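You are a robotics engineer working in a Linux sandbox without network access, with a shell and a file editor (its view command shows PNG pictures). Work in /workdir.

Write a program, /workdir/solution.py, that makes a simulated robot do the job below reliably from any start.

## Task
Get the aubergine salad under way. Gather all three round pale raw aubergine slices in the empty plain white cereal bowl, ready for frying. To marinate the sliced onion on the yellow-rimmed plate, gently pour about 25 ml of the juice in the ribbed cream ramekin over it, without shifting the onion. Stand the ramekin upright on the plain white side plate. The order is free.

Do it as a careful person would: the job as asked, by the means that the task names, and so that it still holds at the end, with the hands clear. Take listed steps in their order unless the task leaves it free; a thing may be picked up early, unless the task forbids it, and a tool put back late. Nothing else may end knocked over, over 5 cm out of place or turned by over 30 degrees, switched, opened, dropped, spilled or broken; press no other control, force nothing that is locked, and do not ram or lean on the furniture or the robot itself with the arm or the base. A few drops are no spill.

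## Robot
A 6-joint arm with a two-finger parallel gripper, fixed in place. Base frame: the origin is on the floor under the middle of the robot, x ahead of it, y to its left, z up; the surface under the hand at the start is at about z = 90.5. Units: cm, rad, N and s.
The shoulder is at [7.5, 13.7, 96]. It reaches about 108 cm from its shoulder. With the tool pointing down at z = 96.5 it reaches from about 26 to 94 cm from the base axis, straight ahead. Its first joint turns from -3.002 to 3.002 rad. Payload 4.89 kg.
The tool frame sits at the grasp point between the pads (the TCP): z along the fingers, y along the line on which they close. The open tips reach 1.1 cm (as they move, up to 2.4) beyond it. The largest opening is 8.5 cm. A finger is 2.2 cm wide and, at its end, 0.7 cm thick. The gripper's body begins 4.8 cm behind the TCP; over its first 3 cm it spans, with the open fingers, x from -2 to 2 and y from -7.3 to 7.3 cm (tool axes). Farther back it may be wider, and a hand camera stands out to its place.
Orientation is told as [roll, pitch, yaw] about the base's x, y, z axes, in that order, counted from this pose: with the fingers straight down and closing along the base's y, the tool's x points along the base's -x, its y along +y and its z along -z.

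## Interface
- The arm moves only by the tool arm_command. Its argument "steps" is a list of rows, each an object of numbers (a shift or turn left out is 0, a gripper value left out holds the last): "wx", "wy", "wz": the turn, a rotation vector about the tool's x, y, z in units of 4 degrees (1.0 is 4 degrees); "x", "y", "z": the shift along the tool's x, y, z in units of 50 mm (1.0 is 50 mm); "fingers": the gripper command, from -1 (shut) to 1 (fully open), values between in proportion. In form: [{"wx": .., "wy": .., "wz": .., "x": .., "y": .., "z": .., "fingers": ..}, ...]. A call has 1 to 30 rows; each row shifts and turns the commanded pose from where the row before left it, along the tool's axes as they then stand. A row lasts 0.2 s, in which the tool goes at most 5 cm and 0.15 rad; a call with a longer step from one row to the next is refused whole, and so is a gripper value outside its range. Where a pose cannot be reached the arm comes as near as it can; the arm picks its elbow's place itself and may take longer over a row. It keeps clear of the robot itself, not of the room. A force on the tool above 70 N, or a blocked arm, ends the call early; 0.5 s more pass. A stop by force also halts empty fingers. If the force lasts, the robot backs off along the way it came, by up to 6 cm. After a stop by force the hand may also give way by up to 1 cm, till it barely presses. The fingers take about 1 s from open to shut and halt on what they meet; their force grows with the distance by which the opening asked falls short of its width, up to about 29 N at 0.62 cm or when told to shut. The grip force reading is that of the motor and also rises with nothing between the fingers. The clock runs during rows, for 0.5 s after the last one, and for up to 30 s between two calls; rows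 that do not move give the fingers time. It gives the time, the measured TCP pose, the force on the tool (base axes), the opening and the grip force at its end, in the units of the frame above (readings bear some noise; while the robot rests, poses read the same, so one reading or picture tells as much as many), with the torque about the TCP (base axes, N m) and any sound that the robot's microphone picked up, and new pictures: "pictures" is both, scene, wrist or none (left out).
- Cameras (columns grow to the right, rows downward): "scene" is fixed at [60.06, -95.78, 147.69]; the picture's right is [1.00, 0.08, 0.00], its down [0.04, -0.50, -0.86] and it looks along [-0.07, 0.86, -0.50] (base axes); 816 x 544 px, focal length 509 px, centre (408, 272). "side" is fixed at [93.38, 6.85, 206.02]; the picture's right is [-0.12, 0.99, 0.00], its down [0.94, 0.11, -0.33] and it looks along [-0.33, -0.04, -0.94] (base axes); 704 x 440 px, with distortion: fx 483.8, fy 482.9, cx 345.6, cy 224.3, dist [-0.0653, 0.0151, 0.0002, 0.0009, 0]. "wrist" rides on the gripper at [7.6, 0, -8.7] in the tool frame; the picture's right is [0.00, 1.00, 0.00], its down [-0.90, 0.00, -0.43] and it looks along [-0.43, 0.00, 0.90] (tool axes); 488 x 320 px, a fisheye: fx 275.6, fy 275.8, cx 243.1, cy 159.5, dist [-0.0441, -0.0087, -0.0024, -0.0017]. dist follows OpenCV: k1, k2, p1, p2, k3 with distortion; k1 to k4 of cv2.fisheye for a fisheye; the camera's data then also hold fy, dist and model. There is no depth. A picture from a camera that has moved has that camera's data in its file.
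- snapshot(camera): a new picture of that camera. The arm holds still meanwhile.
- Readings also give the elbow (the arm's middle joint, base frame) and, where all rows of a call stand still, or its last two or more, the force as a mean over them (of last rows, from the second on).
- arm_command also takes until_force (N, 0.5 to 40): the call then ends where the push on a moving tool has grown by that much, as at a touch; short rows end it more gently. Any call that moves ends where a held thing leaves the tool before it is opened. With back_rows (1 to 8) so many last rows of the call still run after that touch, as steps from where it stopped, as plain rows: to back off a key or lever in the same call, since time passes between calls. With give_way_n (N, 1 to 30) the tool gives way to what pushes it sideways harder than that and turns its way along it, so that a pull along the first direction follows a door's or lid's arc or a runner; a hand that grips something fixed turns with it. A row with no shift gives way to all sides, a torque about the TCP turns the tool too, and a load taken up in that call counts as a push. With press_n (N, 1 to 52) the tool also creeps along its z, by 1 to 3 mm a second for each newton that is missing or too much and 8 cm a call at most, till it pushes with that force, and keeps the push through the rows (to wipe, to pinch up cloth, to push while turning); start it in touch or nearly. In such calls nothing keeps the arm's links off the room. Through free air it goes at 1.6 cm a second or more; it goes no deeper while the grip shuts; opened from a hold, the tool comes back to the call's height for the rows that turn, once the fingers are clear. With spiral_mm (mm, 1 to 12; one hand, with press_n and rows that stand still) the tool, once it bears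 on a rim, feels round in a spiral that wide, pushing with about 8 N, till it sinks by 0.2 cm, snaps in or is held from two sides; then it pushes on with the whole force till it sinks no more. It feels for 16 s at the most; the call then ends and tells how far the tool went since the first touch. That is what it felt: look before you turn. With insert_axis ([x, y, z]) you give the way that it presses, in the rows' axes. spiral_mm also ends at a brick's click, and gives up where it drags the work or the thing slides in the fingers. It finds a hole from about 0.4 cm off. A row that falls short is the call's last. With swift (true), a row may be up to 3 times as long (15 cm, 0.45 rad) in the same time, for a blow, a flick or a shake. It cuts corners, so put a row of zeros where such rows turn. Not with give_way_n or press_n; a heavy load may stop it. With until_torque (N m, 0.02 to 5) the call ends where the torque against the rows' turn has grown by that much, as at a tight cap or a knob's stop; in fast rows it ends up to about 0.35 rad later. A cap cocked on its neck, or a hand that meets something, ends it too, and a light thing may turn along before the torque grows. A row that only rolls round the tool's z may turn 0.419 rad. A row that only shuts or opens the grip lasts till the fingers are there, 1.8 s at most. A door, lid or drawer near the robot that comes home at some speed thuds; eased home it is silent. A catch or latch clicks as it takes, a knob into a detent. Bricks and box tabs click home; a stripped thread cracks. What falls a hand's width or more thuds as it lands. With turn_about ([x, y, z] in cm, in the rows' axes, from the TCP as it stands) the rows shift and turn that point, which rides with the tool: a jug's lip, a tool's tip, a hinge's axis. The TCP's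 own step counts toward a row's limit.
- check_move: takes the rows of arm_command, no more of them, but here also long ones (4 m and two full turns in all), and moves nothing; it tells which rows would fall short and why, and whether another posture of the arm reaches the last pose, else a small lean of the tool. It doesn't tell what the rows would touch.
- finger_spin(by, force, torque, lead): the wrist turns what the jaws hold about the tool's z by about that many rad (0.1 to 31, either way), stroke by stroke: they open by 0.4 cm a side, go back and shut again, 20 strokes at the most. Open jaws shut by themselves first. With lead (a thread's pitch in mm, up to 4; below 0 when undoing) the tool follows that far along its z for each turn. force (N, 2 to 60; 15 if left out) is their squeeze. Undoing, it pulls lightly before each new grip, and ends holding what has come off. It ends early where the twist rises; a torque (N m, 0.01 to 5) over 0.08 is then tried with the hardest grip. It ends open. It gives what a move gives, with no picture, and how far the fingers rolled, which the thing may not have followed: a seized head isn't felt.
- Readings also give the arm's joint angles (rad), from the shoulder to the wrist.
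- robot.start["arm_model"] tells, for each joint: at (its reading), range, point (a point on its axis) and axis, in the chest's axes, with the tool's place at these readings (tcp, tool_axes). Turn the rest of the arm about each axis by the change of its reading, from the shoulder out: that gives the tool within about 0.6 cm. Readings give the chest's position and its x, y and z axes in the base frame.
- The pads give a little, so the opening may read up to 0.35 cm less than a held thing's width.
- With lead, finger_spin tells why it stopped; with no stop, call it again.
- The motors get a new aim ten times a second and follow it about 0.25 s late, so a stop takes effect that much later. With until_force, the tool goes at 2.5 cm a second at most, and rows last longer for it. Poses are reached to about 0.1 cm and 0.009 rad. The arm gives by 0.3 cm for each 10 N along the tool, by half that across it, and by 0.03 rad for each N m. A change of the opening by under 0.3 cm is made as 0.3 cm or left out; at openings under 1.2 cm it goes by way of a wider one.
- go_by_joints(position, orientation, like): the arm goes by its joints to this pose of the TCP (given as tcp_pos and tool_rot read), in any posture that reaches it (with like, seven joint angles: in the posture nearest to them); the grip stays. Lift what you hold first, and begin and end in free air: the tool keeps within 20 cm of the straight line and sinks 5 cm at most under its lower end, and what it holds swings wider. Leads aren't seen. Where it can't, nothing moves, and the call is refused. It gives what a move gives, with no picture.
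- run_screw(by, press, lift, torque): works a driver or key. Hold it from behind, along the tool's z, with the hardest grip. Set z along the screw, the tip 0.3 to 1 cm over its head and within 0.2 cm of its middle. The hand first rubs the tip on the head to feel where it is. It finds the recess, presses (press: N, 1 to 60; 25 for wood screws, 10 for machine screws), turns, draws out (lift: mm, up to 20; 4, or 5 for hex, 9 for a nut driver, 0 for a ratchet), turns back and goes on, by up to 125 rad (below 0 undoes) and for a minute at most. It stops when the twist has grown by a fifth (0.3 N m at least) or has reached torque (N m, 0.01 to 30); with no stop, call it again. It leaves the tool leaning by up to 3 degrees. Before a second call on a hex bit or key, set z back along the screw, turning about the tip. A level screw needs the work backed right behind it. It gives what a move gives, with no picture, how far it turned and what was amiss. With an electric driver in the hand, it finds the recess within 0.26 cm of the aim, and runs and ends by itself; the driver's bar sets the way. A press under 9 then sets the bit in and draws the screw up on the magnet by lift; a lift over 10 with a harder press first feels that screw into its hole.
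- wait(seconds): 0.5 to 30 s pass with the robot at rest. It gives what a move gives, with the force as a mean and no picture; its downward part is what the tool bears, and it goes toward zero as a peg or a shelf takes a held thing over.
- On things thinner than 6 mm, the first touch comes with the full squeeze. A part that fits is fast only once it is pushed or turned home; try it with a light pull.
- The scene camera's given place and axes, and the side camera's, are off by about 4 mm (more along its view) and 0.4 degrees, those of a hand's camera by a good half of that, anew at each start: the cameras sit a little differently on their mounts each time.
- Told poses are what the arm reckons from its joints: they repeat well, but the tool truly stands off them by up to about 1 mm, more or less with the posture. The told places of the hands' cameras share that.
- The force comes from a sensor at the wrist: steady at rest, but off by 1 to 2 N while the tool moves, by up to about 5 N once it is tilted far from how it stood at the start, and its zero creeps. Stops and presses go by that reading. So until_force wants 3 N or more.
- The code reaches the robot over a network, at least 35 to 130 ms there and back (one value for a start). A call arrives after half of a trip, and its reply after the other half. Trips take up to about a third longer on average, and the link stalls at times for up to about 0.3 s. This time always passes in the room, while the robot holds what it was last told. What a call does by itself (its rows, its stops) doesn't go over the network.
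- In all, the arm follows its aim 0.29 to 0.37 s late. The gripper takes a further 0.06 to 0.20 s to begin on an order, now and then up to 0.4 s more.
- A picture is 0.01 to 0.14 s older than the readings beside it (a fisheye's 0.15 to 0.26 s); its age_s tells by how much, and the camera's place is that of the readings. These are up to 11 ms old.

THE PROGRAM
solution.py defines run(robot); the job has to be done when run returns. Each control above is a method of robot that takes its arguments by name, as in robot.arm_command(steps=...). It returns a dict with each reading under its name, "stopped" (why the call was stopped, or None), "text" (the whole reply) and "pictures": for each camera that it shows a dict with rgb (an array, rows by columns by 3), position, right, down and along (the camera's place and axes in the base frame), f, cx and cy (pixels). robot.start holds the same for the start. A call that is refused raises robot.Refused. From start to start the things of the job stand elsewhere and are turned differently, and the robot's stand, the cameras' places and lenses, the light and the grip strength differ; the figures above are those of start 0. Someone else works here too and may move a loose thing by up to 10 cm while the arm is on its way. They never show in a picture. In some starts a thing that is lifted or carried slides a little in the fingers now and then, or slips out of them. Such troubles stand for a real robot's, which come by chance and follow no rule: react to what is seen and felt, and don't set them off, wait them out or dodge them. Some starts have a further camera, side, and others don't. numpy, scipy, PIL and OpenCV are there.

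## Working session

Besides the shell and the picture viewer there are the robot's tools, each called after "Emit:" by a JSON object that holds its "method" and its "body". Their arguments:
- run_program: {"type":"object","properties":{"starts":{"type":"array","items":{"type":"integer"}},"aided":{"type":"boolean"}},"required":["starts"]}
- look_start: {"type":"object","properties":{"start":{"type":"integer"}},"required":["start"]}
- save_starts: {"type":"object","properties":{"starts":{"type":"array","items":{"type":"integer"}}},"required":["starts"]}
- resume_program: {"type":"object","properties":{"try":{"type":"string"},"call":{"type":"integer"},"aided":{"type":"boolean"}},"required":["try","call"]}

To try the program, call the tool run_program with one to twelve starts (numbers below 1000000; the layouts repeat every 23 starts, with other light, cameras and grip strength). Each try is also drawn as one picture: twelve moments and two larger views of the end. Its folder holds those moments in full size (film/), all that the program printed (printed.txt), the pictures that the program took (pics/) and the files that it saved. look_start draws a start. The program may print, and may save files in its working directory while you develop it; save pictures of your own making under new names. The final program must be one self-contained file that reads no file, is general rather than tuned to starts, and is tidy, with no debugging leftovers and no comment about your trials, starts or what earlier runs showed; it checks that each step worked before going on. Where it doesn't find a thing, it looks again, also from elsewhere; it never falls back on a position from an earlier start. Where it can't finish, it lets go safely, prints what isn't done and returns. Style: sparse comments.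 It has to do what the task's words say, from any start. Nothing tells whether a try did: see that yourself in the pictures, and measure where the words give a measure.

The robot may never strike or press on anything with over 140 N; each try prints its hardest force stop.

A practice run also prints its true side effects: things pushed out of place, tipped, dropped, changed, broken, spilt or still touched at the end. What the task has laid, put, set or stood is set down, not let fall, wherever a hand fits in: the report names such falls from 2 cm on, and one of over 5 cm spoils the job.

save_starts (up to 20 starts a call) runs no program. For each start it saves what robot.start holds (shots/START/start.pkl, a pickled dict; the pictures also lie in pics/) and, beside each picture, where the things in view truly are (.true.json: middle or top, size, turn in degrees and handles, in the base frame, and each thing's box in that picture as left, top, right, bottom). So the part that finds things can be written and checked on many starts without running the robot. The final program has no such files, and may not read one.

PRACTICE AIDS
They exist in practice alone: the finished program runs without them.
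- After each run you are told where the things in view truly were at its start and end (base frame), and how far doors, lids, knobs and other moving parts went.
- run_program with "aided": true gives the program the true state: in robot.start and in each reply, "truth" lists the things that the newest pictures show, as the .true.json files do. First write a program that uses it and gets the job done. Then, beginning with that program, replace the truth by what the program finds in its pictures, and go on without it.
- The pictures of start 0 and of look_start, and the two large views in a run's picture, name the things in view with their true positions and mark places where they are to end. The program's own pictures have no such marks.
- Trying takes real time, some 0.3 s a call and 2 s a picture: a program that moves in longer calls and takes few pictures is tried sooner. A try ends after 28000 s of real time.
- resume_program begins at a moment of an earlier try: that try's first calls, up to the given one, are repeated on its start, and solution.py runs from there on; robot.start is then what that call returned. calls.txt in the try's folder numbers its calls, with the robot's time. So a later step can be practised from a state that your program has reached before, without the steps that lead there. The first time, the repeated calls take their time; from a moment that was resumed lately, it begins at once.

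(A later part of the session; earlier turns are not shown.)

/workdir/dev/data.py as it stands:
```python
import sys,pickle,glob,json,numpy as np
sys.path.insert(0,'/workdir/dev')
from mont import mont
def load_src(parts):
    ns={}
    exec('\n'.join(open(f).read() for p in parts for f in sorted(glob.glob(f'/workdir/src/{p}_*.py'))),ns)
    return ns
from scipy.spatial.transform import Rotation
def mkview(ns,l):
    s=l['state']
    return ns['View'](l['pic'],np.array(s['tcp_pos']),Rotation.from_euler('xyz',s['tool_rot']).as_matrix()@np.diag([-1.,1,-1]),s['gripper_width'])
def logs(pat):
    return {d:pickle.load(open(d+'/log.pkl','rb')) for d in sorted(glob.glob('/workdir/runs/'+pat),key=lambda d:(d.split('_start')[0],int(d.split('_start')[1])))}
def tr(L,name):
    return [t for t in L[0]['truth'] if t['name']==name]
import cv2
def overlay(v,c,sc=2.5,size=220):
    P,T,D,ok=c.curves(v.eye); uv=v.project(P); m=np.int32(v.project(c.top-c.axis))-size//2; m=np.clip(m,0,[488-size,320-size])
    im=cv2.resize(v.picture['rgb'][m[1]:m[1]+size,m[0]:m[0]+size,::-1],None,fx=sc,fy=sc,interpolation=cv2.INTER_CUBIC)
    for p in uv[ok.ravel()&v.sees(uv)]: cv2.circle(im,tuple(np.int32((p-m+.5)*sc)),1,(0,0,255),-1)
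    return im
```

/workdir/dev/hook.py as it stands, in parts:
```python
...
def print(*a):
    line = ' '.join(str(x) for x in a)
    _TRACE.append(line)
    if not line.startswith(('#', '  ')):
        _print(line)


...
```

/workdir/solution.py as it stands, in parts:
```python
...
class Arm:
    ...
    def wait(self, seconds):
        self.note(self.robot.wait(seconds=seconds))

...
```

Emit:
{"method": "run_program", "body": {"starts": [12,13,14,15,16,17,18,19,20,21,22,26], "aided": true}}

```text
start 12: the program ran to its end; ended at 82 s after 40 calls; force stops 0; side effects: ramekin is still touched; picture: runs/014_start12/film.png
truly, at the start (base frame, cm): raw aubergine slice middle [60.6, 16.2, 90.8], turned 105.0 degrees; cereal bowl middle [67.1, 38.0, 93.9], turned 54.0 degrees; raw aubergine slice middle [50.4, 24.8, 90.8], turned -86.0 degrees; raw aubergine slice middle [51.4, 0.9, 90.8], turned 158.0 degrees; ramekin middle [69.3, -9.2, 92.8], turned 74.0 degrees; yellow-rimmed plate middle [87.8, -2.2, 91.8], turned -90.0 degrees; side plate middle [61.2, -34.3, 91.5], turned 78.0 degrees
truly, at the end (base frame, cm): raw aubergine slice middle [60.6, 16.2, 90.8], turned 105.0 degrees; cereal bowl middle [67.1, 38.0, 93.9], turned 54.0 degrees; raw aubergine slice middle [50.4, 24.8, 90.8], turned -86.0 degrees; raw aubergine slice middle [51.4, 0.9, 90.8], turned 158.0 degrees; ramekin middle [69.4, -9.3, 94.2], turned 75.0 degrees; yellow-rimmed plate middle [87.8, -2.2, 91.8], turned -90.0 degrees; side plate middle [61.2, -34.3, 91.5], turned 78.0 degrees; green chilli slice middle [80.8, -4.7, 91.7], turned -109.0 degrees; onion heart middle [82.2, -4.9, 92.0], turned -49.0 degrees; onion sliver middle [82.0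, -1.9, 91.8], turned 68.0 degrees; inner onion layer middle [82.5, -4.9, 92.0], turned -49.0 degrees; outer onion layer middle [82.0, -3.3, 91.6], turned -36.0 degrees; middle onion layer middle [82.7, -4.8, 91.9], turned -49.0 degrees; outer onion layer middle [82.9, -4.8, 91.9], turned -49.0 degrees; outer onion layer middle [83.1, -1.0, 92.0], turned 100.0 degrees; outer onion layer middle [83.6, -7.1, 91.5], turned 126.0 degrees
E.1 plate [87.65 -1.86] had 68.6 poured 22.2

start 13: the program ran to its end; ended at 91 s after 40 calls; force stops 0; side effects: ramekin is still touched; picture: runs/014_start13/film.png
truly, at the start (base frame, cm): raw aubergine slice middle [50.7, 10.1, 90.8], turned 44.0 degrees; cereal bowl middle [59.4, 45.9, 93.9], turned -38.0 degrees; raw aubergine slice middle [68.6, 26.6, 90.8], turned 51.0 degrees; raw aubergine slice middle [58.5, 18.5, 90.8], turned -179.0 degrees; ramekin middle [50.3, -0.2, 92.8], turned -179.0 degrees; yellow-rimmed plate middle [87.8, 2.8, 91.8], turned -90.0 degrees; side plate middle [59.5, -35.0, 91.5], turned -105.0 degrees
truly, at the end (base frame, cm): raw aubergine slice middle [50.7, 10.1, 90.8], turned 44.0 degrees; cereal bowl middle [59.4, 45.9, 93.9], turned -38.0 degrees; raw aubergine slice middle [68.6, 26.6, 90.8], turned 51.0 degrees; raw aubergine slice middle [58.5, 18.5, 90.8], turned -179.0 degrees; ramekin middle [50.3, -0.2, 94.6], turned -175.0 degrees; yellow-rimmed plate middle [87.8, 2.8, 91.8], turned -90.0 degrees; side plate middle [59.5, -35.0, 91.5], turned -105.0 degrees; outer onion layer middle [82.0, 1.7, 91.6], turned -36.0 degrees; inner onion layer middle [82.5, 0.1, 92.0], turned -49.0 degrees; outer onion layer middle [83.2, 4.0, 92.0],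 turned 100.0 degrees; middle onion layer middle [82.7, 0.2, 91.9], turned -49.0 degrees; outer onion layer middle [82.9, 0.2, 91.9], turned -49.0 degrees; red onion piece middle [84.2, 5.5, 91.9], turned -124.0 degrees; onion heart middle [84.6, 6.7, 92.0], turned -48.0 degrees; inner onion layer middle [84.8, 6.8, 92.1], turned -48.0 degrees; middle onion layer middle [85.0, 6.8, 92.1], turned -48.0 degrees
C.1 plate [87.86  2.87] had 66.6 poured 26.8

start 14: the program ran to its end; ended at 88 s after 40 calls; force stops 0; side effects: ramekin is still touched; picture: runs/014_start14/film.png
truly, at the start (base frame, cm): raw aubergine slice middle [58.6, 24.0, 90.8], turned -177.0 degrees; cereal bowl middle [54.2, 38.3, 93.9], turned 82.0 degrees; raw aubergine slice middle [48.6, 14.4, 90.8], turned -59.0 degrees; raw aubergine slice middle [45.6, 22.2, 90.8], turned 148.0 degrees; ramekin middle [51.3, 3.5, 92.8], turned 115.0 degrees; yellow-rimmed plate middle [82.8, 2.8, 91.8], turned -90.0 degrees; side plate middle [55.5, -33.0, 91.5], turned -165.0 degrees; onion sliver middle [77.0, 3.0, 91.7], turned 69.0 degrees; outer onion layer middle [78.1, 3.9, 92.0], turned 100.0 degrees; outer onion layer middle [77.0, 1.7, 91.5], turned -35.0 degrees; red onion piece middle [79.3, 5.5, 92.1], turned -123.0 degrees; fried aubergine slice middle [79.7, 20.5, 93.4], turned -90.0 degrees; inner onion layer middle [77.5, 0.1, 92.0], turned -48.0 degrees; onion heart middle [79.6, 6.7, 92.0], turned -48.0 degrees; inner onion layer middle [79.9, 6.8, 92.1], turned -47.0 degrees; middle onion layer middle [77.7, 0.1, 91.9], turned -48.0 degrees
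truly, at the end (base frame, cm): raw aubergine slice middle [58.6, 24.0, 90.8], turned -177.0 degrees; cereal bowl middle [54.2, 38.3, 93.9], turned 82.0 degrees; raw aubergine slice middle [48.6, 14.4, 90.8], turned -59.0 degrees; raw aubergine slice middle [45.6, 22.2, 90.8], turned 148.0 degrees; ramekin middle [51.4, 3.3, 94.6], turned 117.0 degrees; yellow-rimmed plate middle [82.8, 2.8, 91.8], turned -90.0 degrees; side plate middle [55.5, -33.0, 91.5], turned -165.0 degrees; onion sliver middle [77.1, 3.0, 91.8], turned 69.0 degrees; outer onion layer middle [77.0, 1.7, 91.6], turned -36.0 degrees; outer onion layer middle [78.1, 4.0, 92.0], turned 99.0 degrees; inner onion layer middle [77.5, 0.2, 92.0], turned -49.0 degrees; middle onion layer middle [77.7, 0.2, 91.9], turned -49.0 degrees; outer onion layer middle [77.9, 0.2, 91.9], turned -49.0 degrees; red onion piece middle [79.2, 5.5, 92.0], turned -124.0 degrees; onion heart middle [79.6, 6.7, 92.0], turned -48.0 degrees; inner onion layer middle [79.8, 6.8, 92.1], turned -48.0 degrees
B.1 plate [82.9   3.07] had 64.4 poured 25.5

start 15: the program ran to its end; ended at 103 s after 43 calls; force stops 0; side effects: ramekin is still touched; picture: runs/014_start15/film.png
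truly, at the start (base frame, cm): raw aubergine slice middle [47.5, 31.9, 90.8], turned 135.0 degrees; cereal bowl middle [52.2, 50.7, 93.9], turned -67.0 degrees; raw aubergine slice middle [62.2, 26.3, 90.8], turned 146.0 degrees; raw aubergine slice middle [52.3, 18.8, 90.8], turned 46.0 degrees; ramekin middle [63.2, -7.4, 92.8], turned 93.0 degrees; yellow-rimmed plate middle [82.8, -2.2, 91.8], turned -90.0 degrees; side plate middle [52.9, -28.4, 91.5], turned 155.0 degrees
truly, at the end (base frame, cm): raw aubergine slice middle [47.5, 31.9, 90.8], turned 135.0 degrees; cereal bowl middle [52.2, 50.7, 93.9], turned -67.0 degrees; raw aubergine slice middle [62.2, 26.3, 90.8], turned 146.0 degrees; raw aubergine slice middle [52.3, 18.8, 90.8], turned 46.0 degrees; ramekin middle [63.2, -7.4, 94.6], turned 93.0 degrees; yellow-rimmed plate middle [82.8, -2.2, 91.8], turned -90.0 degrees; side plate middle [52.9, -28.4, 91.5], turned 155.0 degrees; green chilli slice middle [75.8, -4.6, 91.7], turned -109.0 degrees; onion heart middle [76.4, -3.5, 91.7], turned -36.0 degrees; onion sliver middle [77.1, -2.0, 91.8], turned 69.0 degrees; outer onion layer middle [77.0, -3.3, 91.6], turned -36.0 degrees; middle onion layer middle [77.7, -4.8, 91.9], turned -48.0 degrees; outer onion layer middle [78.0, -4.8, 91.9], turned -48.0 degrees; red onion piece middle [79.2, 0.5, 91.9], turned -124.0 degrees; outer onion layer middle [79.7, -1.8, 91.5], turned 16.0 degrees; outer onion layer middle [79.8, -3.7, 91.8], turned -163.0 degrees
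A.06 plate [82.94 -2.2 ] had 66.9 poured 26.9

start 16: the program ran to its end; ended at 84 s after 40 calls; force stops 0; side effects: ramekin is still touched; picture: runs/014_start16/film.png
truly, at the start (base frame, cm): raw aubergine slice middle [43.9, 17.3, 90.8], turned 135.0 degrees; cereal bowl middle [44.7, 45.0, 93.9], turned 9.0 degrees; raw aubergine slice middle [42.7, 7.1, 90.8], turned -145.0 degrees; raw aubergine slice middle [51.6, 30.8, 90.8], turned 55.0 degrees; ramekin middle [56.9, 13.3, 92.8], turned -121.0 degrees; yellow-rimmed plate middle [77.8, 7.8, 91.8], turned -90.0 degrees; side plate middle [45.3, -11.1, 91.5], turned 175.0 degrees
truly, at the end (base frame, cm): raw aubergine slice middle [43.9, 17.3, 90.8], turned 135.0 degrees; cereal bowl middle [44.7, 45.0, 93.9], turned 9.0 degrees; raw aubergine slice middle [42.7, 7.1, 90.8], turned -145.0 degrees; raw aubergine slice middle [51.6, 30.8, 90.8], turned 55.0 degrees; ramekin middle [56.9, 13.4, 94.7], turned -129.0 degrees; yellow-rimmed plate middle [77.8, 7.8, 91.8], turned -90.0 degrees; side plate middle [45.3, -11.1, 91.5], turned 175.0 degrees; outer onion layer middle [72.9, 10.1, 91.5], turned 145.0 degrees; outer onion layer middle [73.1, 9.0, 92.0], turned 100.0 degrees; onion heart middle [74.6, 11.7, 92.0], turned -48.0 degrees; red onion piece middle [74.2, 10.5, 91.9], turned -124.0 degrees; inner onion layer middle [74.8, 11.8, 92.0], turned -48.0 degrees; fried aubergine slice middle [75.1, 23.9, 92.5], turned -46.0 degrees; middle onion layer middle [75.0, 11.9, 92.1], turned -48.0 degrees; fried aubergine slice middle [74.0, 26.6, 92.3], turned -44.0 degrees; outer onion layer middle [75.2, 11.9, 92.1], turned -48.0 degrees
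E.1 plate [77.62  7.7 ] had 69.1 poured 27.5

start 17: the program ran to its end; ended at 91 s after 40 calls; force stops 0; side effects: ramekin is still touched; picture: runs/014_start17/film.png
truly, at the start (base frame, cm): raw aubergine slice middle [70.8, 27.3, 90.8], turned -83.0 degrees; cereal bowl middle [62.4, 53.5, 93.9], turned -65.0 degrees; raw aubergine slice middle [49.6, 11.1, 90.8], turned 18.0 degrees; raw aubergine slice middle [52.8, -1.5, 90.8], turned 112.0 degrees; ramekin middle [68.5, 9.0, 92.8], turned -129.0 degrees; yellow-rimmed plate middle [87.8, 2.8, 91.8], turned -90.0 degrees; side plate middle [58.8, -38.8, 91.5], turned 154.0 degrees
truly, at the end (base frame, cm): raw aubergine slice middle [70.8, 27.3, 90.8], turned -83.0 degrees; cereal bowl middle [62.4, 53.5, 93.9], turned -65.0 degrees; raw aubergine slice middle [49.6, 11.1, 90.8], turned 18.0 degrees; raw aubergine slice middle [52.8, -1.5, 90.8], turned 112.0 degrees; ramekin middle [68.5, 9.1, 94.5], turned -134.0 degrees; yellow-rimmed plate middle [87.8, 2.8, 91.8], turned -90.0 degrees; side plate middle [58.8, -38.8, 91.5], turned 154.0 degrees; outer onion layer middle [83.2, 4.0, 92.0], turned 100.0 degrees; fried aubergine slice middle [85.1, 18.9, 92.5], turned -46.0 degrees; fried aubergine slice middle [84.0, 21.6, 92.3], turned -44.0 degrees; red onion piece middle [84.2, 5.5, 91.9], turned -124.0 degrees; inner onion layer middle [84.8, 6.8, 92.1], turned -48.0 degrees; middle onion layer middle [85.0, 6.9, 92.1], turned -48.0 degrees; outer onion layer middle [85.2, 6.9, 92.1], turned -48.0 degrees; fried aubergine slice middle [86.2, 20.5, 93.6], turned 171.0 degrees; fried aubergine slice middle [85.0, 23.7, 93.0], turned 167.0 degrees
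C.1 plate [87.52  2.54] had 65.1 poured 25.2

start 18: the program ran to its end; ended at 95 s after 41 calls; force stops 0; side effects: ramekin is still touched; picture: runs/014_start18/film.png
truly, at the start (base frame, cm): raw aubergine slice middle [69.4, 20.3, 90.8], turned -78.0 degrees; cereal bowl middle [60.8, 47.5, 93.9], turned -40.0 degrees; raw aubergine slice middle [62.9, -12.2, 90.8], turned 54.0 degrees; raw aubergine slice middle [49.7, 9.6, 90.8], turned 130.0 degrees; ramekin middle [52.5, -6.0, 92.8], turned -79.0 degrees; yellow-rimmed plate middle [87.8, -2.2, 91.8], turned -90.0 degrees; side plate middle [58.2, -30.1, 91.5], turned -16.0 degrees
truly, at the end (base frame, cm): raw aubergine slice middle [69.4, 20.3, 90.8], turned -78.0 degrees; cereal bowl middle [60.8, 47.5, 93.9], turned -40.0 degrees; raw aubergine slice middle [62.9, -12.2, 90.8], turned 54.0 degrees; raw aubergine slice middle [49.7, 9.6, 90.8], turned 130.0 degrees; ramekin middle [52.6, -6.1, 94.6], turned -79.0 degrees; yellow-rimmed plate middle [87.8, -2.2, 91.8], turned -90.0 degrees; side plate middle [58.2, -30.1, 91.5], turned -16.0 degrees; outer onion layer middle [83.2, -1.0, 92.0], turned 100.0 degrees; outer onion layer middle [82.9, -4.8, 91.9], turned -49.0 degrees; outer onion layer middle [83.3, -7.0, 91.5], turned 123.0 degrees; red onion piece middle [84.2, 0.5, 92.0], turned -124.0 degrees; outer onion layer middle [84.8, -3.6, 91.8], turned -164.0 degrees; middle onion layer middle [85.0, 1.8, 92.1], turned -48.0 degrees; outer onion layer middle [85.2, 1.9, 92.1], turned -48.0 degrees; outer onion layer middle [85.5, -5.7, 92.1], turned 43.0 degrees; middle onion layer middle [85.5, -6.0, 92.1], turned 43.0 degrees
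B.1 plate [87.93 -2.02] had 54.6 poured 22.9

start 19: the program ran to its end; ended at 106 s after 43 calls; force stops 0; side effects: ramekin is still touched; picture: runs/014_start19/film.png
truly, at the start (base frame, cm): raw aubergine slice middle [59.8, 11.9, 90.8], turned 7.0 degrees; cereal bowl middle [53.2, 42.7, 93.9], turned 79.0 degrees; raw aubergine slice middle [62.2, 22.1, 90.8], turned -174.0 degrees; raw aubergine slice middle [38.9, 40.8, 90.8], turned 0.0 degrees; ramekin middle [45.2, 11.5, 92.8], turned 90.0 degrees; yellow-rimmed plate middle [77.8, 7.8, 91.8], turned -90.0 degrees; side plate middle [49.6, -26.6, 91.5], turned 104.0 degrees
truly, at the end (base frame, cm): raw aubergine slice middle [59.8, 11.9, 90.8], turned 7.0 degrees; cereal bowl middle [53.2, 42.7, 93.9], turned 79.0 degrees; raw aubergine slice middle [62.2, 22.1, 90.8], turned -174.0 degrees; raw aubergine slice middle [38.9, 40.8, 90.8], turned 0.0 degrees; ramekin middle [45.2, 11.5, 94.6], turned 92.0 degrees; yellow-rimmed plate middle [77.8, 7.8, 91.8], turned -90.0 degrees; side plate middle [49.6, -26.6, 91.5], turned 104.0 degrees; onion sliver middle [72.1, 8.0, 91.8], turned 69.0 degrees; outer onion layer middle [73.2, 9.0, 92.0], turned 100.0 degrees; red onion piece middle [74.2, 10.5, 91.9], turned -123.0 degrees; inner onion layer middle [74.8, 11.8, 92.0], turned -51.0 degrees; outer onion layer middle [72.9, 5.2, 91.9], turned -49.0 degrees; middle onion layer middle [75.0, 11.9, 92.0], turned -51.0 degrees; fried aubergine slice middle [74.0, 25.3, 92.0], turned -73.0 degrees; outer onion layer middle [75.2, 11.9, 91.9], turned -51.0 degrees; outer onion layer middle [75.9, 13.4, 91.5], turned 96.0 degrees
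A.06 plate [78.06  7.87] had 63.0 poured 23.1

start 20: the program ran to its end; ended at 89 s after 40 calls; force stops 0; side effects: ramekin is still touched; picture: runs/014_start20/film.png
truly, at the start (base frame, cm): raw aubergine slice middle [40.1, 33.0, 90.8], turned -58.0 degrees; cereal bowl middle [46.7, 60.3, 93.9], turned -162.0 degrees; raw aubergine slice middle [46.8, 11.5, 90.8], turned 156.0 degrees; raw aubergine slice middle [61.4, 17.9, 90.8], turned -13.0 degrees; ramekin middle [43.7, 1.0, 92.8], turned -75.0 degrees; yellow-rimmed plate middle [77.8, 2.8, 91.8], turned -90.0 degrees; side plate middle [46.5, -22.8, 91.5], turned -118.0 degrees
truly, at the end (base frame, cm): raw aubergine slice middle [40.1, 33.0, 90.8], turned -58.0 degrees; cereal bowl middle [46.7, 60.3, 93.9], turned -162.0 degrees; raw aubergine slice middle [46.8, 11.5, 90.8], turned 156.0 degrees; raw aubergine slice middle [61.4, 17.9, 90.8], turned -13.0 degrees; ramekin middle [43.7, 0.9, 94.6], turned -80.0 degrees; yellow-rimmed plate middle [77.8, 2.8, 91.8], turned -90.0 degrees; side plate middle [46.5, -22.8, 91.5], turned -118.0 degrees; red onion piece middle [74.2, 5.5, 92.0], turned -124.0 degrees; outer onion layer middle [75.5, -0.7, 92.1], turned 42.0 degrees; middle onion layer middle [75.5, -1.0, 92.1], turned 42.0 degrees; middle onion layer middle [76.6, 2.4, 92.9], turned -65.0 degrees; outer onion layer middle [76.8, 2.4, 92.9], turned -65.0 degrees; fried aubergine slice middle [74.0, 21.6, 92.3], turned -44.0 degrees; outer onion layer middle [78.3, 4.8, 92.6], turned 19.0 degrees; fried aubergine slice middle [76.2, 20.5, 93.6], turned 170.0 degrees; fried aubergine slice middle [75.0, 23.7, 93.0], turned 167.0 degrees
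E.1 plate [77.54  2.73] had 71.8 poured 25.4

start 21: the program ran to its end; ended at 95 s after 41 calls; force stops 0; side effects: ramekin is still touched; picture: runs/014_start21/film.png
truly, at the start (base frame, cm): raw aubergine slice middle [56.2, 27.3, 90.8], turned -165.0 degrees; cereal bowl middle [59.9, 49.3, 93.9], turned -176.0 degrees; raw aubergine slice middle [61.2, 11.7, 90.8], turned -149.0 degrees; raw aubergine slice middle [60.5, 36.2, 90.8], turned 90.0 degrees; ramekin middle [46.4, 9.4, 92.8], turned -54.0 degrees; yellow-rimmed plate middle [82.8, 2.8, 91.8], turned -90.0 degrees; side plate middle [54.8, -26.5, 91.5], turned 115.0 degrees
truly, at the end (base frame, cm): raw aubergine slice middle [56.2, 27.3, 90.8], turned -165.0 degrees; cereal bowl middle [59.9, 49.3, 93.9], turned -176.0 degrees; raw aubergine slice middle [61.2, 11.7, 90.8], turned -149.0 degrees; raw aubergine slice middle [60.5, 36.2, 90.8], turned 90.0 degrees; ramekin middle [46.4, 9.3, 94.7], turned -57.0 degrees; yellow-rimmed plate middle [82.8, 2.8, 91.8], turned -90.0 degrees; side plate middle [54.8, -26.5, 91.5], turned 115.0 degrees; outer onion layer middle [78.2, 4.0, 92.0], turned 99.0 degrees; onion heart middle [77.2, 0.1, 92.0], turned -49.0 degrees; red onion piece middle [79.2, 5.5, 92.0], turned -124.0 degrees; fried aubergine slice middle [80.1, 18.9, 92.5], turned -46.0 degrees; middle onion layer middle [77.7, 0.2, 91.9], turned -49.0 degrees; middle onion layer middle [80.0, 6.8, 92.1], turned -48.0 degrees; outer onion layer middle [77.9, 0.2, 91.9], turned -49.0 degrees; outer onion layer middle [80.2, 6.9, 92.1], turned -48.0 degrees; fried aubergine strip middle [79.4, 24.8, 93.2], turned -106.0 degrees
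C.1 plate [82.83  3.17] had 62.8 poured 23.7

start 22: the program ran to its end; ended at 86 s after 40 calls; force stops 0; side effects: ramekin is still touched; picture: runs/014_start22/film.png
truly, at the start (base frame, cm): raw aubergine slice middle [57.0, 18.8, 90.8], turned 157.0 degrees; cereal bowl middle [48.6, 42.3, 93.9], turned -77.0 degrees; raw aubergine slice middle [47.2, 5.0, 90.8], turned 91.0 degrees; raw aubergine slice middle [47.9, 12.8, 90.8], turned 126.0 degrees; ramekin middle [49.8, -5.7, 92.8], turned 40.0 degrees; yellow-rimmed plate middle [77.8, -2.2, 91.8], turned -90.0 degrees; side plate middle [52.0, -42.9, 91.5], turned 6.0 degrees; fried aubergine slice middle [74.8, 21.5, 93.3], turned -52.0 degrees; fried aubergine strip middle [74.4, 19.8, 93.2], turned -106.0 degrees; fried aubergine strip middle [75.4, 20.4, 93.3], turned -119.0 degrees; fried aubergine slice middle [75.0, 18.7, 93.0], turned 167.0 degrees; fried aubergine slice middle [74.0, 16.6, 92.3], turned -44.0 degrees; fried aubergine slice middle [74.7, 15.5, 93.4], turned -90.0 degrees; fried aubergine slice middle [76.9, 19.2, 93.6], turned -13.0 degrees; fried aubergine strip middle [76.6, 20.5, 92.7], turned 2.0 degrees; fried aubergine slice middle [74.0, 15.3, 92.0], turned -73.0 degrees
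truly, at the end (base frame, cm): raw aubergine slice middle [57.0, 18.8, 90.8], turned 157.0 degrees; cereal bowl middle [48.6, 42.3, 93.9], turned -77.0 degrees; raw aubergine slice middle [47.2, 5.0, 90.8], turned 91.0 degrees; raw aubergine slice middle [47.9, 12.8, 90.8], turned 126.0 degrees; ramekin middle [49.7, -5.8, 94.5], turned 41.0 degrees; yellow-rimmed plate middle [77.8, -2.2, 91.8], turned -90.0 degrees; side plate middle [52.0, -42.9, 91.5], turned 6.0 degrees; outer onion layer middle [72.0, -3.3, 91.5], turned -36.0 degrees; inner onion layer middle [72.2, -5.4, 91.9], turned -30.0 degrees; outer onion layer middle [73.2, -1.0, 92.0], turned 100.0 degrees; middle onion layer middle [72.4, -5.3, 91.8], turned -30.0 degrees; outer onion layer middle [72.7, -5.2, 91.7], turned -30.0 degrees; red onion piece middle [74.3, 0.5, 91.9], turned -124.0 degrees; onion heart middle [74.6, 1.7, 92.0], turned -48.0 degrees; inner onion layer middle [74.8, 1.8, 92.0], turned -48.0 degrees; middle onion layer middle [75.0, 1.8, 92.1], turned -48.0 degrees
B.1 plate [77.81 -2.23] had 72.7 poured 21.5

start 26: the program ran to its end; ended at 112 s after 43 calls; force stops 0; side effects: ramekin is still touched; picture: runs/014_start26/film.png
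truly, at the start (base frame, cm): raw aubergine slice middle [39.6, 28.0, 90.8], turned 49.0 degrees; cereal bowl middle [57.9, 41.4, 93.9], turned -72.0 degrees; raw aubergine slice middle [58.1, 4.4, 90.8], turned 160.0 degrees; raw aubergine slice middle [42.8, 16.9, 90.8], turned 163.0 degrees; ramekin middle [45.0, 0.4, 92.8], turned 151.0 degrees; yellow-rimmed plate middle [77.8, 2.8, 91.8], turned -90.0 degrees; side plate middle [49.2, -35.6, 91.5], turned 8.0 degrees; tongs middle [78.6, -32.6, 92.0], turned -2.0 degrees; teaspoon middle [75.0, -26.5, 91.2], turned 3.0 degrees
truly, at the end (base frame, cm): raw aubergine slice middle [39.6, 28.0, 90.8], turned 49.0 degrees; cereal bowl middle [57.9, 41.4, 93.9], turned -72.0 degrees; raw aubergine slice middle [58.1, 4.4, 90.8], turned 160.0 degrees; raw aubergine slice middle [42.8, 16.9, 90.8], turned 163.0 degrees; ramekin middle [45.1, 0.2, 94.6], turned 152.0 degrees; yellow-rimmed plate middle [77.8, 2.8, 91.8], turned -90.0 degrees; side plate middle [49.2, -35.6, 91.5], turned 8.0 degrees; onion sliver middle [72.0, 3.0, 91.8], turned 67.0 degrees; outer onion layer middle [72.0, 1.7, 91.5], turned -36.0 degrees; onion heart middle [72.2, 0.1, 92.0], turned -48.0 degrees; outer onion layer middle [73.2, 3.9, 92.0], turned 100.0 degrees; inner onion layer middle [72.5, 0.1, 92.0], turned -48.0 degrees; middle onion layer middle [73.4, 3.9, 92.0], turned 100.0 degrees; middle onion layer middle [72.7, 0.2, 91.9], turned -48.0 degrees; outer onion layer middle [73.0, 0.2, 91.9], turned -48.0 degrees; red onion piece middle [74.2, 5.5, 91.9], turned -123.0 degrees
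A.06 plate [77.83  2.99] had 64.4 poured 25.8
```

```bash
cd /workdir/dev; python3 heaps.py 014
```

```text
(no output)
```

View /workdir/dev/a.png

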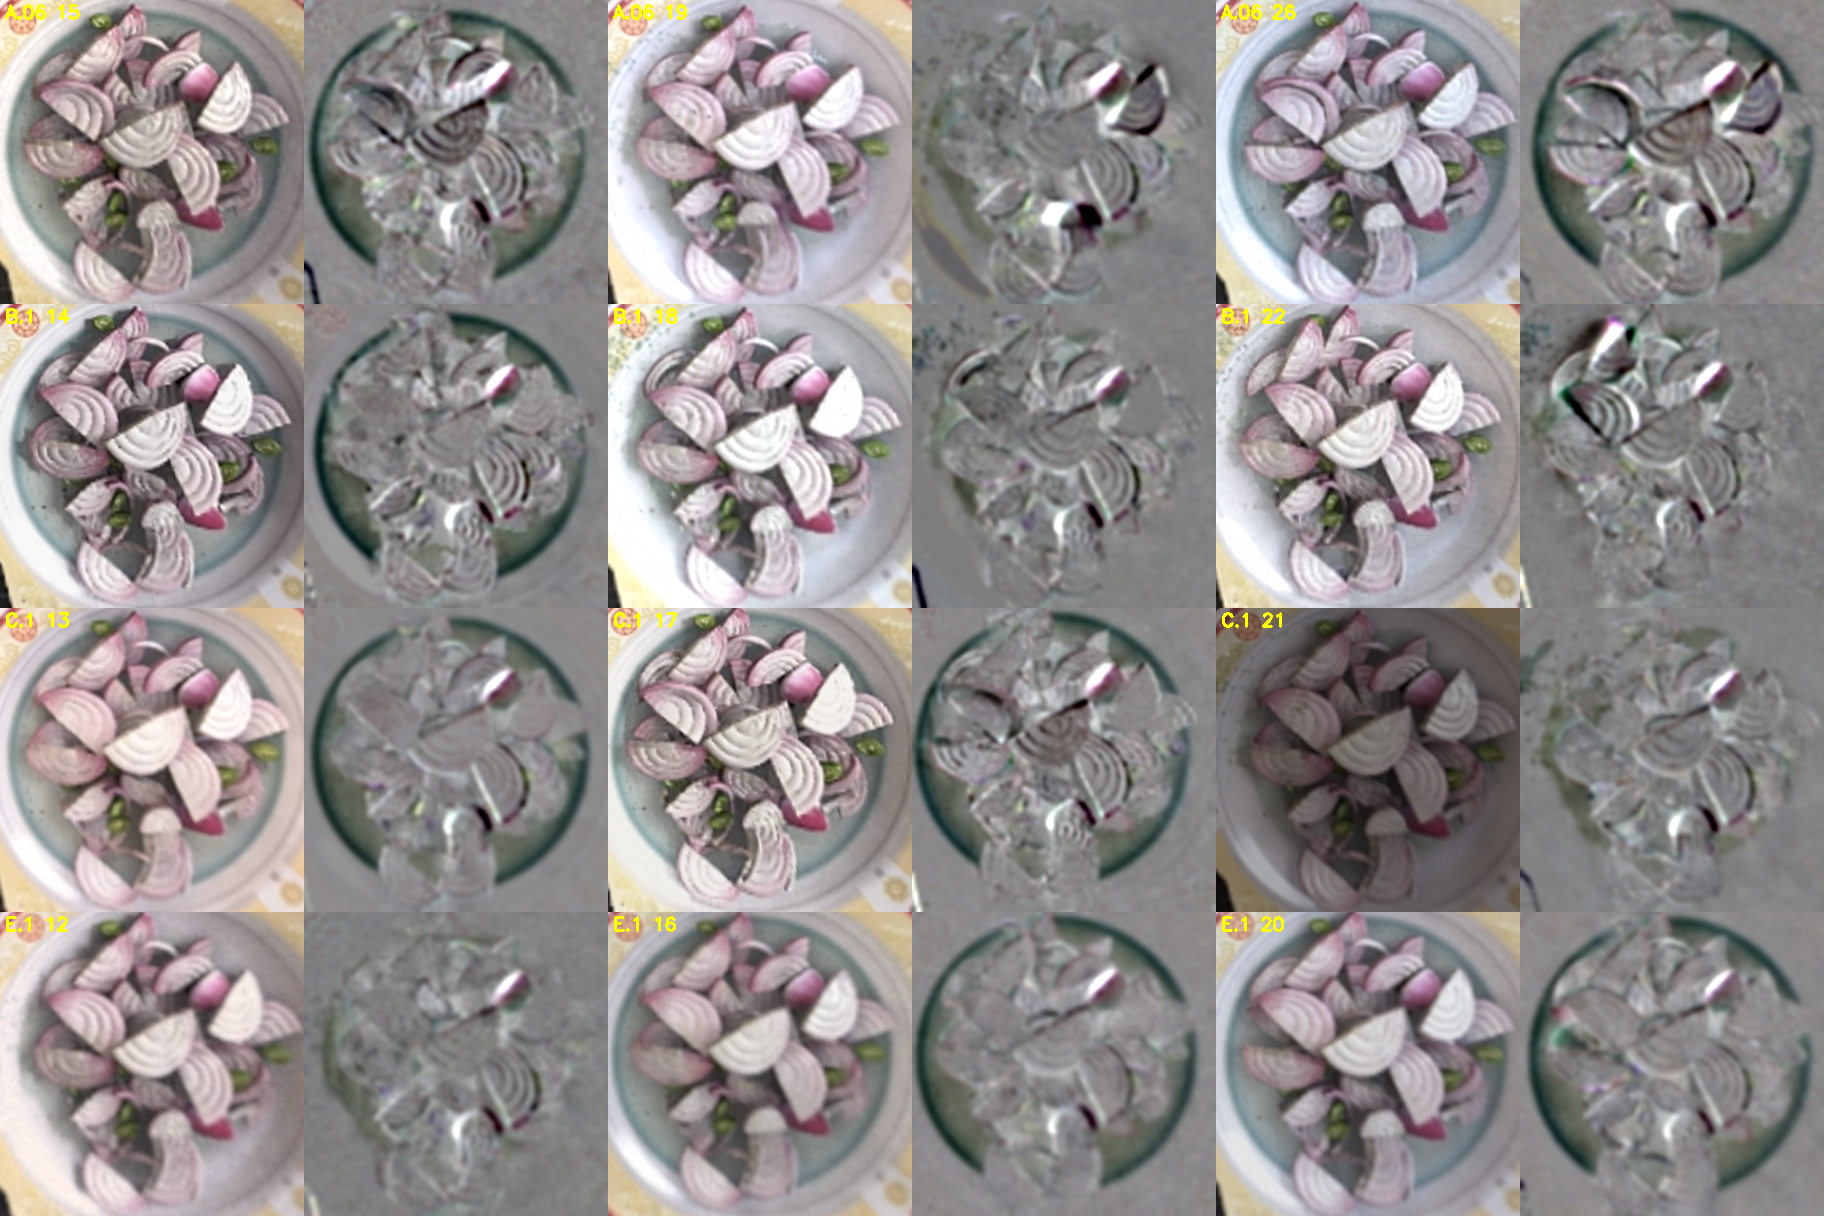

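```bash
cd /workdir; grep -n "take_slice" runs/008_start10/trace.txt | grep -v pic | cut -c1-140 | sed -n 9,22p; python3 - <<'E'
import re,glob
for f in sorted(glob.glob('runs/00[78]_*/trace.txt')):
    out=[]; lines=open(f).read().split('\n')
    for i,l in enumerate(lines):
        m=re.search(r'take_slice n3 .* w([\d.]+) g([\d.]+)',l)
        if m and float(m[1])<5.3:
            nxt=re.search(r' w([\d.]+) g([\d.]+)',lines[i+1])
            out.append(f'{m[1]}/{m[2]}>{nxt[2] if nxt else ""}')
    print(f[5:16],*out)
E
python3 - <<'E'
import pickle
L=pickle.load(open('/workdir/runs/008_start10/log.pkl','rb'))
for i,l in enumerate(L[:16]):
    print(i,l['tag'],[(t['centre'],t.get('size'),t.get('tilt')) for t in l['truth'] if t['name']=='raw aubergine slice'][:3]) if i in (3,4,5,7,8,9,10,11) else None
E
```

```text
34:#36 t57.6 take_slice n2 p[43.58, 18.1, 101.09] r[0.005, -0.004, -1.045] F[0.4, -0.1, 0.1] w5.68 g0.1  
35:#37 t61.3 take_slice n15 p[43.57, 18.22, 93.92] r[-0.003, 0.004, -1.044] F[0.6, 0.1, 0.6] w5.68 g0.0  
37:#40 t63.6 take_slice n2 p[43.56, 18.22, 93.92] r[-0.002, 0.004, -1.044] F[0.9, 0.3, 0.4] w5.68 g0.1  
38:#41 t65.9 take_slice n8 p[43.67, 18.26, 92.88] r[-0.002, -0.009, -1.044] F[0.3, 0.1, 0.6] w5.68 g0.0  
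39:#42 t68.4 take_slice n3 p[43.66, 18.26, 92.91] r[-0.003, -0.008, -1.053] F[0.3, -0.3, 0.5] w3.95 g0.9 STOP stopped in row 3: the held thi
40:#43 t69.7 take_slice n3 p[43.65, 18.27, 92.93] r[-0.003, -0.008, -1.053] F[0.2, 0.0, 1.3] w3.53 g4.9  
41:#44 t71.4 take_slice n5 p[43.64, 18.26, 94.89] r[-0.002, -0.008, -1.053] F[0.5, 0.0, -0.5] w3.53 g5.7  
55:#57 t96.2 take_slice>travel n19 p[49.92, 8.5, 103.59] r[-0.002, 0.002, 0.721] F[0.5, 0.1, -0.2] w5.6 g0.1  
57:#60 t98.5 take_slice n2 p[50.22, 8.53, 101.08] r[0.003, -0.005, 0.728] F[0.0, 0.0, -0.2] w5.6 g0.1  
58:#61 t102.2 take_slice n15 p[50.25, 8.54, 93.88] r[0.0, 0.0, 0.735] F[0.9, 0.1, 0.4] w5.6 g0.0  
60:#64 t104.4 take_slice n2 p[50.14, 8.58, 93.89] r[0.0, 0.0, 0.735] F[0.4, 0.4, 0.2] w5.6 g0.1  
61:#65 t106.5 take_slice n7 p[50.14, 8.58, 92.87] r[0.0, 0.0, 0.726] F[0.2, 0.1, 1.0] w5.6 g0.0  
62:#66 t108.3 take_slice n3 p[50.06, 8.59, 92.86] r[0.0, 0.0, 0.726] F[0.4, 0.5, 0.8] w3.92 g5.1  
63:#67 t110.0 take_slice n5 p[50.11, 8.59, 94.84] r[0.0, 0.0, 0.726] F[0.1, -0.5, -0.4] w3.92 g5.4  
008_start0/ 3.92/4.6>4.1 3.92/4.7>5.2 3.88/3.9>3.7
008_start10 3.92/5.1>5.5 3.95/0.9>4.9 3.53/4.9>5.7 3.92/5.1>5.4
008_start12 3.92/4.3>3.9 3.92/3.5>3.5 3.92/4.8>5.0
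008_start13 3.91/3.8>3.6 3.96/3.4>3.1 3.91/4.7>4.0
008_start17 3.93/5.2>4.8 3.93/3.4>4.4 3.87/3.0>0.0 3.87/4.1>4.4
008_start18 3.96/4.1>3.8 3.92/4.7>3.5 3.92/2.4>2.7
008_start2/ 3.89/5.2>4.9 3.89/6.6>6.8 3.92/6.6>6.9
008_start4/ 3.88/5.0>5.0 3.91/5.0>4.9 3.91/4.5>3.7
008_start6/ 3.99/3.4>3.4 3.88/4.9>5.0 3.92/3.7>4.2
008_start7/ 3.91/4.5>5.2 3.91/5.2>4.7 3.91/3.4>3.6
008_start8/ 3.92/4.7>4.4 3.88/4.3>4.5 3.95/3.6>3.6
008_start9/ 3.88/4.9>5.4 3.92/5.5>5.4 3.88/5.1>4.7
3 take_slice [([54.6, 16.8, 90.8], [5.2, 4.2, 0.6], 0), ([50.2, 8.8, 90.8], [5.2, 4.1, 0.6], 0), ([43.8, 18.1, 90.8], [5.1, 4.1, 0.6], 0)]
4 take_slice [([54.6, 16.8, 90.8], [5.2, 4.2, 0.6], 0), ([50.2, 8.8, 90.8], [5.2, 4.1, 0.6], 0), ([43.8, 18.1, 90.8], [5.1, 4.1, 0.6], 0)]
5 hover [([47.1, 43.7, 99.1], [5.2, 4.2, 0.6], 0), ([50.2, 8.8, 90.8], [5.2, 4.1, 0.6], 0), ([43.8, 18.1, 90.8], [5.1, 4.1, 0.6], 0)]
7 take_slice [([47.2, 43.9, 91.6], [5.2, 4.2, 0.6], 0), ([50.2, 8.8, 90.8], [5.2, 4.1, 0.6], 0), ([43.8, 18.1, 90.8], [5.1, 4.1, 0.6], 0)]
8 take_slice [([47.2, 43.9, 91.6], [5.2, 4.2, 0.6], 0), ([50.2, 8.8, 90.8], [5.2, 4.1, 0.6], 0), ([43.8, 18.1, 90.8], [5.1, 4.1, 0.6], 0)]
9 hover [([47.2, 43.9, 91.6], [5.2, 4.2, 0.6], 0), ([50.2, 8.8, 90.8], [5.2, 4.1, 0.6], 0), ([47.1, 43.7, 99.0], [5.1, 4.1, 0.6], 0)]
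10 lay_slice [([47.2, 43.9, 91.6], [5.2, 4.2, 0.6], 0), ([50.2, 8.8, 90.8], [5.2, 4.1, 0.6], 0), ([47.2, 43.9, 92.1], [5.1, 4.1, 0.6], 0)]
11 take_slice [([47.2, 43.9, 91.6], [5.2, 4.2, 0.6], 0), ([50.2, 8.8, 90.8], [5.2, 4.1, 0.6], 0), ([47.2, 43.9, 92.1], [5.1, 4.1, 0.6], 0)]
```

```bash
cd /workdir; sed -n 39p runs/008_start10/trace.txt; grep -h "held thi" runs/00[78]_*/trace.txt | cut -c1-260; grep -n "take_slice" runs/008_start17/trace.txt | grep -v pic | cut -c1-150 | sed -n 18,32p
```

```text
#42 t68.4 take_slice n3 p[43.66, 18.26, 92.91] r[-0.003, -0.008, -1.053] F[0.3, -0.3, 0.5] w3.95 g0.9 STOP stopped in row 3: the held thing left the tool; the commanded pose is now the measured one 
#42 t68.4 take_slice n3 p[43.66, 18.26, 92.91] r[-0.003, -0.008, -1.053] F[0.3, -0.3, 0.5] w3.95 g0.9 STOP stopped in row 3: the held thing left the tool; the commanded pose is now the measured one 
#81 t145.5 take_slice n5 p[52.33, -1.28, 94.53] r[0.007, 0.002, -1.209] F[-1.0, -0.3, 0.2] w3.75 g0.0 STOP stopped in row 4: the held thing left the tool; the commanded pose is now the measured one 
#102 t168.7 pour_portion>measure_juice>travel n2 p[51.75, 13.16, 97.48] r[-0.016, 0.002, 0.005] F[0.5, 1.0, 1.5] w0.0 g23.3 STOP stopped in row 2: the held thing left the tool; the commanded pose is now the measured one 
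68:#71 t131.3 take_slice>travel n18 p[52.39, -1.99, 103.64] r[-0.007, -0.002, -1.234] F[-0.3, 0.1, 0.9] w5.64 g0.0  
70:#74 t133.9 take_slice n2 p[52.27, -1.27, 101.1] r[0.005, 0.001, -1.209] F[-0.2, -0.2, 0.9] w5.64 g0.1  
71:#75 t137.7 take_slice n15 p[52.29, -1.28, 93.85] r[-0.002, 0.0, -1.21] F[-0.7, -0.2, 0.3] w5.64 g0.1  
73:#78 t140.2 take_slice n2 p[52.3, -1.38, 93.86] r[-0.002, 0.0, -1.201] F[-0.3, -0.1, 0.7] w5.64 g0.0  
74:#79 t142.4 take_slice n7 p[52.4, -1.34, 92.93] r[0.007, 0.002, -1.21] F[0.2, 0.4, 1.0] w5.64 g0.0  
75:#80 t144.2 take_slice n3 p[52.4, -1.38, 93.19] r[0.011, 0.0, -1.21] F[-1.3, 0.3, 6.6] w3.87 g3.0  
76:#81 t145.5 take_slice n5 p[52.33, -1.28, 94.53] r[0.007, 0.002, -1.209] F[-1.0, -0.3, 0.2] w3.75 g0.0 STOP stopped in row 4: the held thing left th
83:#87 t159.0 take_slice>travel n14 p[52.22, -1.98, 103.62] r[0.004, 0.002, -1.234] F[-0.6, -0.1, 1.2] w5.64 g0.0  
85:#90 t161.6 take_slice n2 p[52.2, -1.34, 101.09] r[0.0, -0.003, -1.241] F[-0.1, 0.2, 0.7] w5.64 g0.0  
86:#91 t165.4 take_slice n15 p[52.19, -1.36, 93.88] r[0.002, -0.003, -1.241] F[-0.4, -0.1, 0.4] w5.64 g0.0  
88:#94 t167.9 take_slice n2 p[52.18, -1.35, 93.89] r[0.002, -0.003, -1.241] F[-0.1, -0.2, 0.8] w5.64 g0.1  
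89:#95 t170.1 take_slice n7 p[52.2, -1.38, 92.84] r[-0.009, 0.004, -1.241] F[-0.1, -0.3, 0.8] w5.64 g0.1  
90:#96 t171.9 take_slice n3 p[52.2, -1.38, 92.86] r[-0.009, 0.003, -1.232] F[-0.2, -0.5, 1.8] w3.87 g4.1  
91:#97 t173.7 take_slice n5 p[52.21, -1.37, 94.85] r[-0.009, 0.003, -1.232] F[-0.5, 0.1, -0.1] w3.87 g4.4  
```

```bash
cd /workdir; cat > dev/x3.py <<'E'


def _run(robot):
    for k in range(2):
        r = robot.wait(seconds=1)
        print(r['gripper_width'], r['finger_force'], r['force'])
    r = robot.arm_command(steps=[{'fingers': 0.3}, {'x': 0.0}, {'z': -0.4}, {'z': -0.4}])
    print(r['gripper_width'], r['finger_force'], r['force'])
    print([t for t in robot.snapshot(camera='wrist')['truth'] if t['name'] == 'raw aubergine slice'][-1])
E
cat src/*.py dev/hook.py dev/x3.py > solution.py
```

```text
(no output)
```

Emit:
{"method": "resume_program", "body": {"try": "008_start10", "call": 42, "aided": true}}

```text
start 10: the program ran to its end; ended at 73 s after 4 calls; force stops 0; side effects: raw brinjal broken; picture: runs/015_start10/film.png
truly, at the start (base frame, cm): raw aubergine slice middle [54.6, 16.8, 90.8], turned 175.0 degrees; cereal bowl middle [47.1, 44.0, 93.9], turned 132.0 degrees; raw aubergine slice middle [50.2, 8.8, 90.8], turned -133.0 degrees; raw aubergine slice middle [43.8, 18.1, 90.8], turned 121.0 degrees; ramekin middle [47.2, -19.2, 92.8], turned -80.0 degrees; yellow-rimmed plate middle [77.8, -2.2, 91.8], turned -90.0 degrees; side plate middle [50.2, -38.4, 91.5], turned 167.0 degrees; outer onion layer middle [73.1, -1.1, 92.0], turned 100.0 degrees; outer onion layer middle [72.0, -3.3, 91.5], turned -35.0 degrees; outer onion layer middle [73.0, -4.8, 91.9], turned -48.0 degrees; red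 onion piece middle [74.3, 0.5, 92.1], turned -123.0 degrees; onion heart middle [74.6, 1.7, 92.0], turned -48.0 degrees; inner onion layer middle [74.9, 1.8, 92.1], turned -47.0 degrees; middle onion layer middle [75.0, 1.8, 92.1], turned -47.0 degrees; outer onion layer middle [75.2, 1.9, 92.2], turned -47.0 degrees; inner onion layer middle [76.2, -2.5, 92.8], turned -64.0 degrees
truly, at the end (base frame, cm): raw aubergine slice middle [47.2, 43.9, 91.6], turned 173.0 degrees; cereal bowl middle [47.1, 44.0, 93.9], turned 132.0 degrees; raw aubergine slice middle [50.2, 8.8, 90.8], turned -133.0 degrees; raw aubergine slice middle [43.8, 18.1, 90.8], turned 119.0 degrees; ramekin middle [47.2, -19.2, 92.8], turned -80.0 degrees; yellow-rimmed plate middle [77.8, -2.2, 91.8], turned -90.0 degrees; side plate middle [50.2, -38.4, 91.5], turned 167.0 degrees; fried aubergine slice middle [74.0, 16.6, 92.3], turned -44.0 degrees; fried aubergine slice middle [74.0, 15.3, 92.0], turned -73.0 degrees; fried aubergine strip middle [74.4, 19.8, 93.2], turned -106.0 degrees; fried aubergine slice middle [74.7, 15.5, 93.4], turned -90.0 degrees; fried aubergine slice middle [74.8, 21.5, 93.3], turned -52.0 degrees; fried aubergine slice middle [75.0, 18.7, 93.0], turned 167.0 degrees; fried aubergine strip middle [75.4, 20.4, 93.3], turned -119.0 degrees; fried aubergine slice middle [76.2, 15.5, 93.6], turned 171.0 degrees; fried aubergine strip middle [76.6, 20.5, 92.7], turned 2.0 degrees
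3.72 0.1 [0.4, -0.3, 0.5]
3.72 0.0 [0.2, -0.2, 0.4]
5.52 0.0 [0.0, -0.3, -0.5]
{'name': 'raw aubergine slice', 'centre': [43.8, 18.1, 90.8], 'size': [5.1, 4.1, 0.6], 'yaw': 119.0, 'tilt': 0, 'foot_top_z': [90.5, 91.1]}
```

```bash
cd /workdir; python3 - <<'E'
import re,glob
for f in sorted(glob.glob('runs/00[78]_*/trace.txt')+glob.glob('runs/01[234]_*/trace.txt')):
    lines=open(f).read().split('\n'); out=[]
    for i,l in enumerate(lines):
        m=re.match(r'  slide (-?[\d.]+)',l)
        if m and float(m[1])>0.33: out.append(lines[i-1].split()[-1].replace('>look','')+':'+m[1])
    if out: print(f[5:16],*out)
z=[[],[],[]]
for f in sorted(glob.glob('runs/008_*/trace.txt')):
    k=0
    for l in open(f):
        m=re.search(r'lay_slice n\d+ p\[.*?, .*?, ([\d.]+)\].*STOP',l)
        if m and k<3: z[k].append(float(m[1])); k+=1
print(z)
E
tail -25 runs/006_start1/solution.py | cut -c1-200; cat runs/006_start1/printed.txt | cut -c1-160 | tail -12
```

```text
008_start12 pour_portion>measure_juice:0.6
008_start7/ pour_portion>measure_juice:0.45 pour_portion>measure_juice:0.4 pour_portion>measure_juice:0.45
008_start9/ pour_portion>pour:0.35
012_start1/ measure_juice:0.55
012_start2/ measure_juice:1.05
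012_start3/ look:0.75 measure_juice:0.35
012_start5/ measure_juice:0.35
012_start7/ measure_juice:0.7
012_start9/ look:0.4
013_start1/ measure_juice:0.55 look:0.55 measure_juice:0.35
013_start11 look:0.35
013_start3/ look:0.55
013_start5/ measure_juice:0.5
013_start7/ measure_juice:0.6 look:0.45 look:0.5
013_start9/ look:0.8
014_start12 measure_juice:0.75
014_start16 look:1.3
014_start20 measure_juice:0.8
014_start21 measure_juice:0.7
[[93.65, 93.58, 93.59, 93.54, 93.69, 93.65, 93.7, 93.67, 93.68, 93.65, 93.69, 93.72], [94.13, 94.25, 94.14, 94.08, 94.13, 94.19, 94.3, 94.28, 94.23, 94.19, 94.18, 94.23], [94.65, 94.73, 94.71, 94.59, 94.71, 94.69, 94.76, 94.62, 94.75, 94.58, 94.64, 94.7]]
        if a.last['stopped']: break
def weigh(a,t=20,tag=''):
    a.wait(1); a.wait(t); print('weigh',tag,a.last['time_s'],a.last['mean force'],a.last['wrist_torque']); return a.last['mean force']
def run(robot):
    a=Arm(robot)
    T=robot.start['truth']
    a.log.append(dict(tag='start',cam='wrist',pic=robot.start['pictures']['wrist'],state={k:v for k,v in a.last.items() if k!='pictures'},truth=T))
    ram=np.array(truth(robot,'ramekin')[0]['centre']); pl=np.array(truth(robot,'yellow-rimmed plate')[0]['centre']); sp=np.array(truth(robot,'side plate')[0]['centre']); bowl=np.array(truth(robot,'cer
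    ys=[-25,8,40]
    if a.p[1]>8: ys=ys[::-1]
    for y in ys:
        a.go([55,y,127],Ry(0.15)@R0,step=4.8); a.snap(tag='survey')
    def side():
        a.go([sp[0],sp[1]+4,106],R0,step=4.8); a.snap(tag='side')
    def bw():
        a.go([bowl[0],bowl[1],103],R0,step=4.8); a.snap(tag='bowl')
    (bw if ys[-1]>0 else side)()
    s=truth(robot,'raw aubergine slice')[0]; c=s['centre']; yaw=np.radians((s['yaw']+90)%180-90)
    a.go([c[0],c[1],103],Rz(yaw)@R0,step=4.8,turn=0.145); a.snap(tag='slice')
    top=np.array([ram[0],ram[1],95.1])
    look(a,top,18,lean=0.45); a.snap(tag='level0')
    a.go([ram[0],ram[1]+4.15,99.7],R0,fingers=F(2.4)); a.snap(tag='pre')
    a.go([ram[0],ram[1]+4.15,104],R0)
    a.go([pl[0]-6,pl[1],110],R0,step=4.8,fingers=1); a.snap(tag='onion')
    a.save()
```

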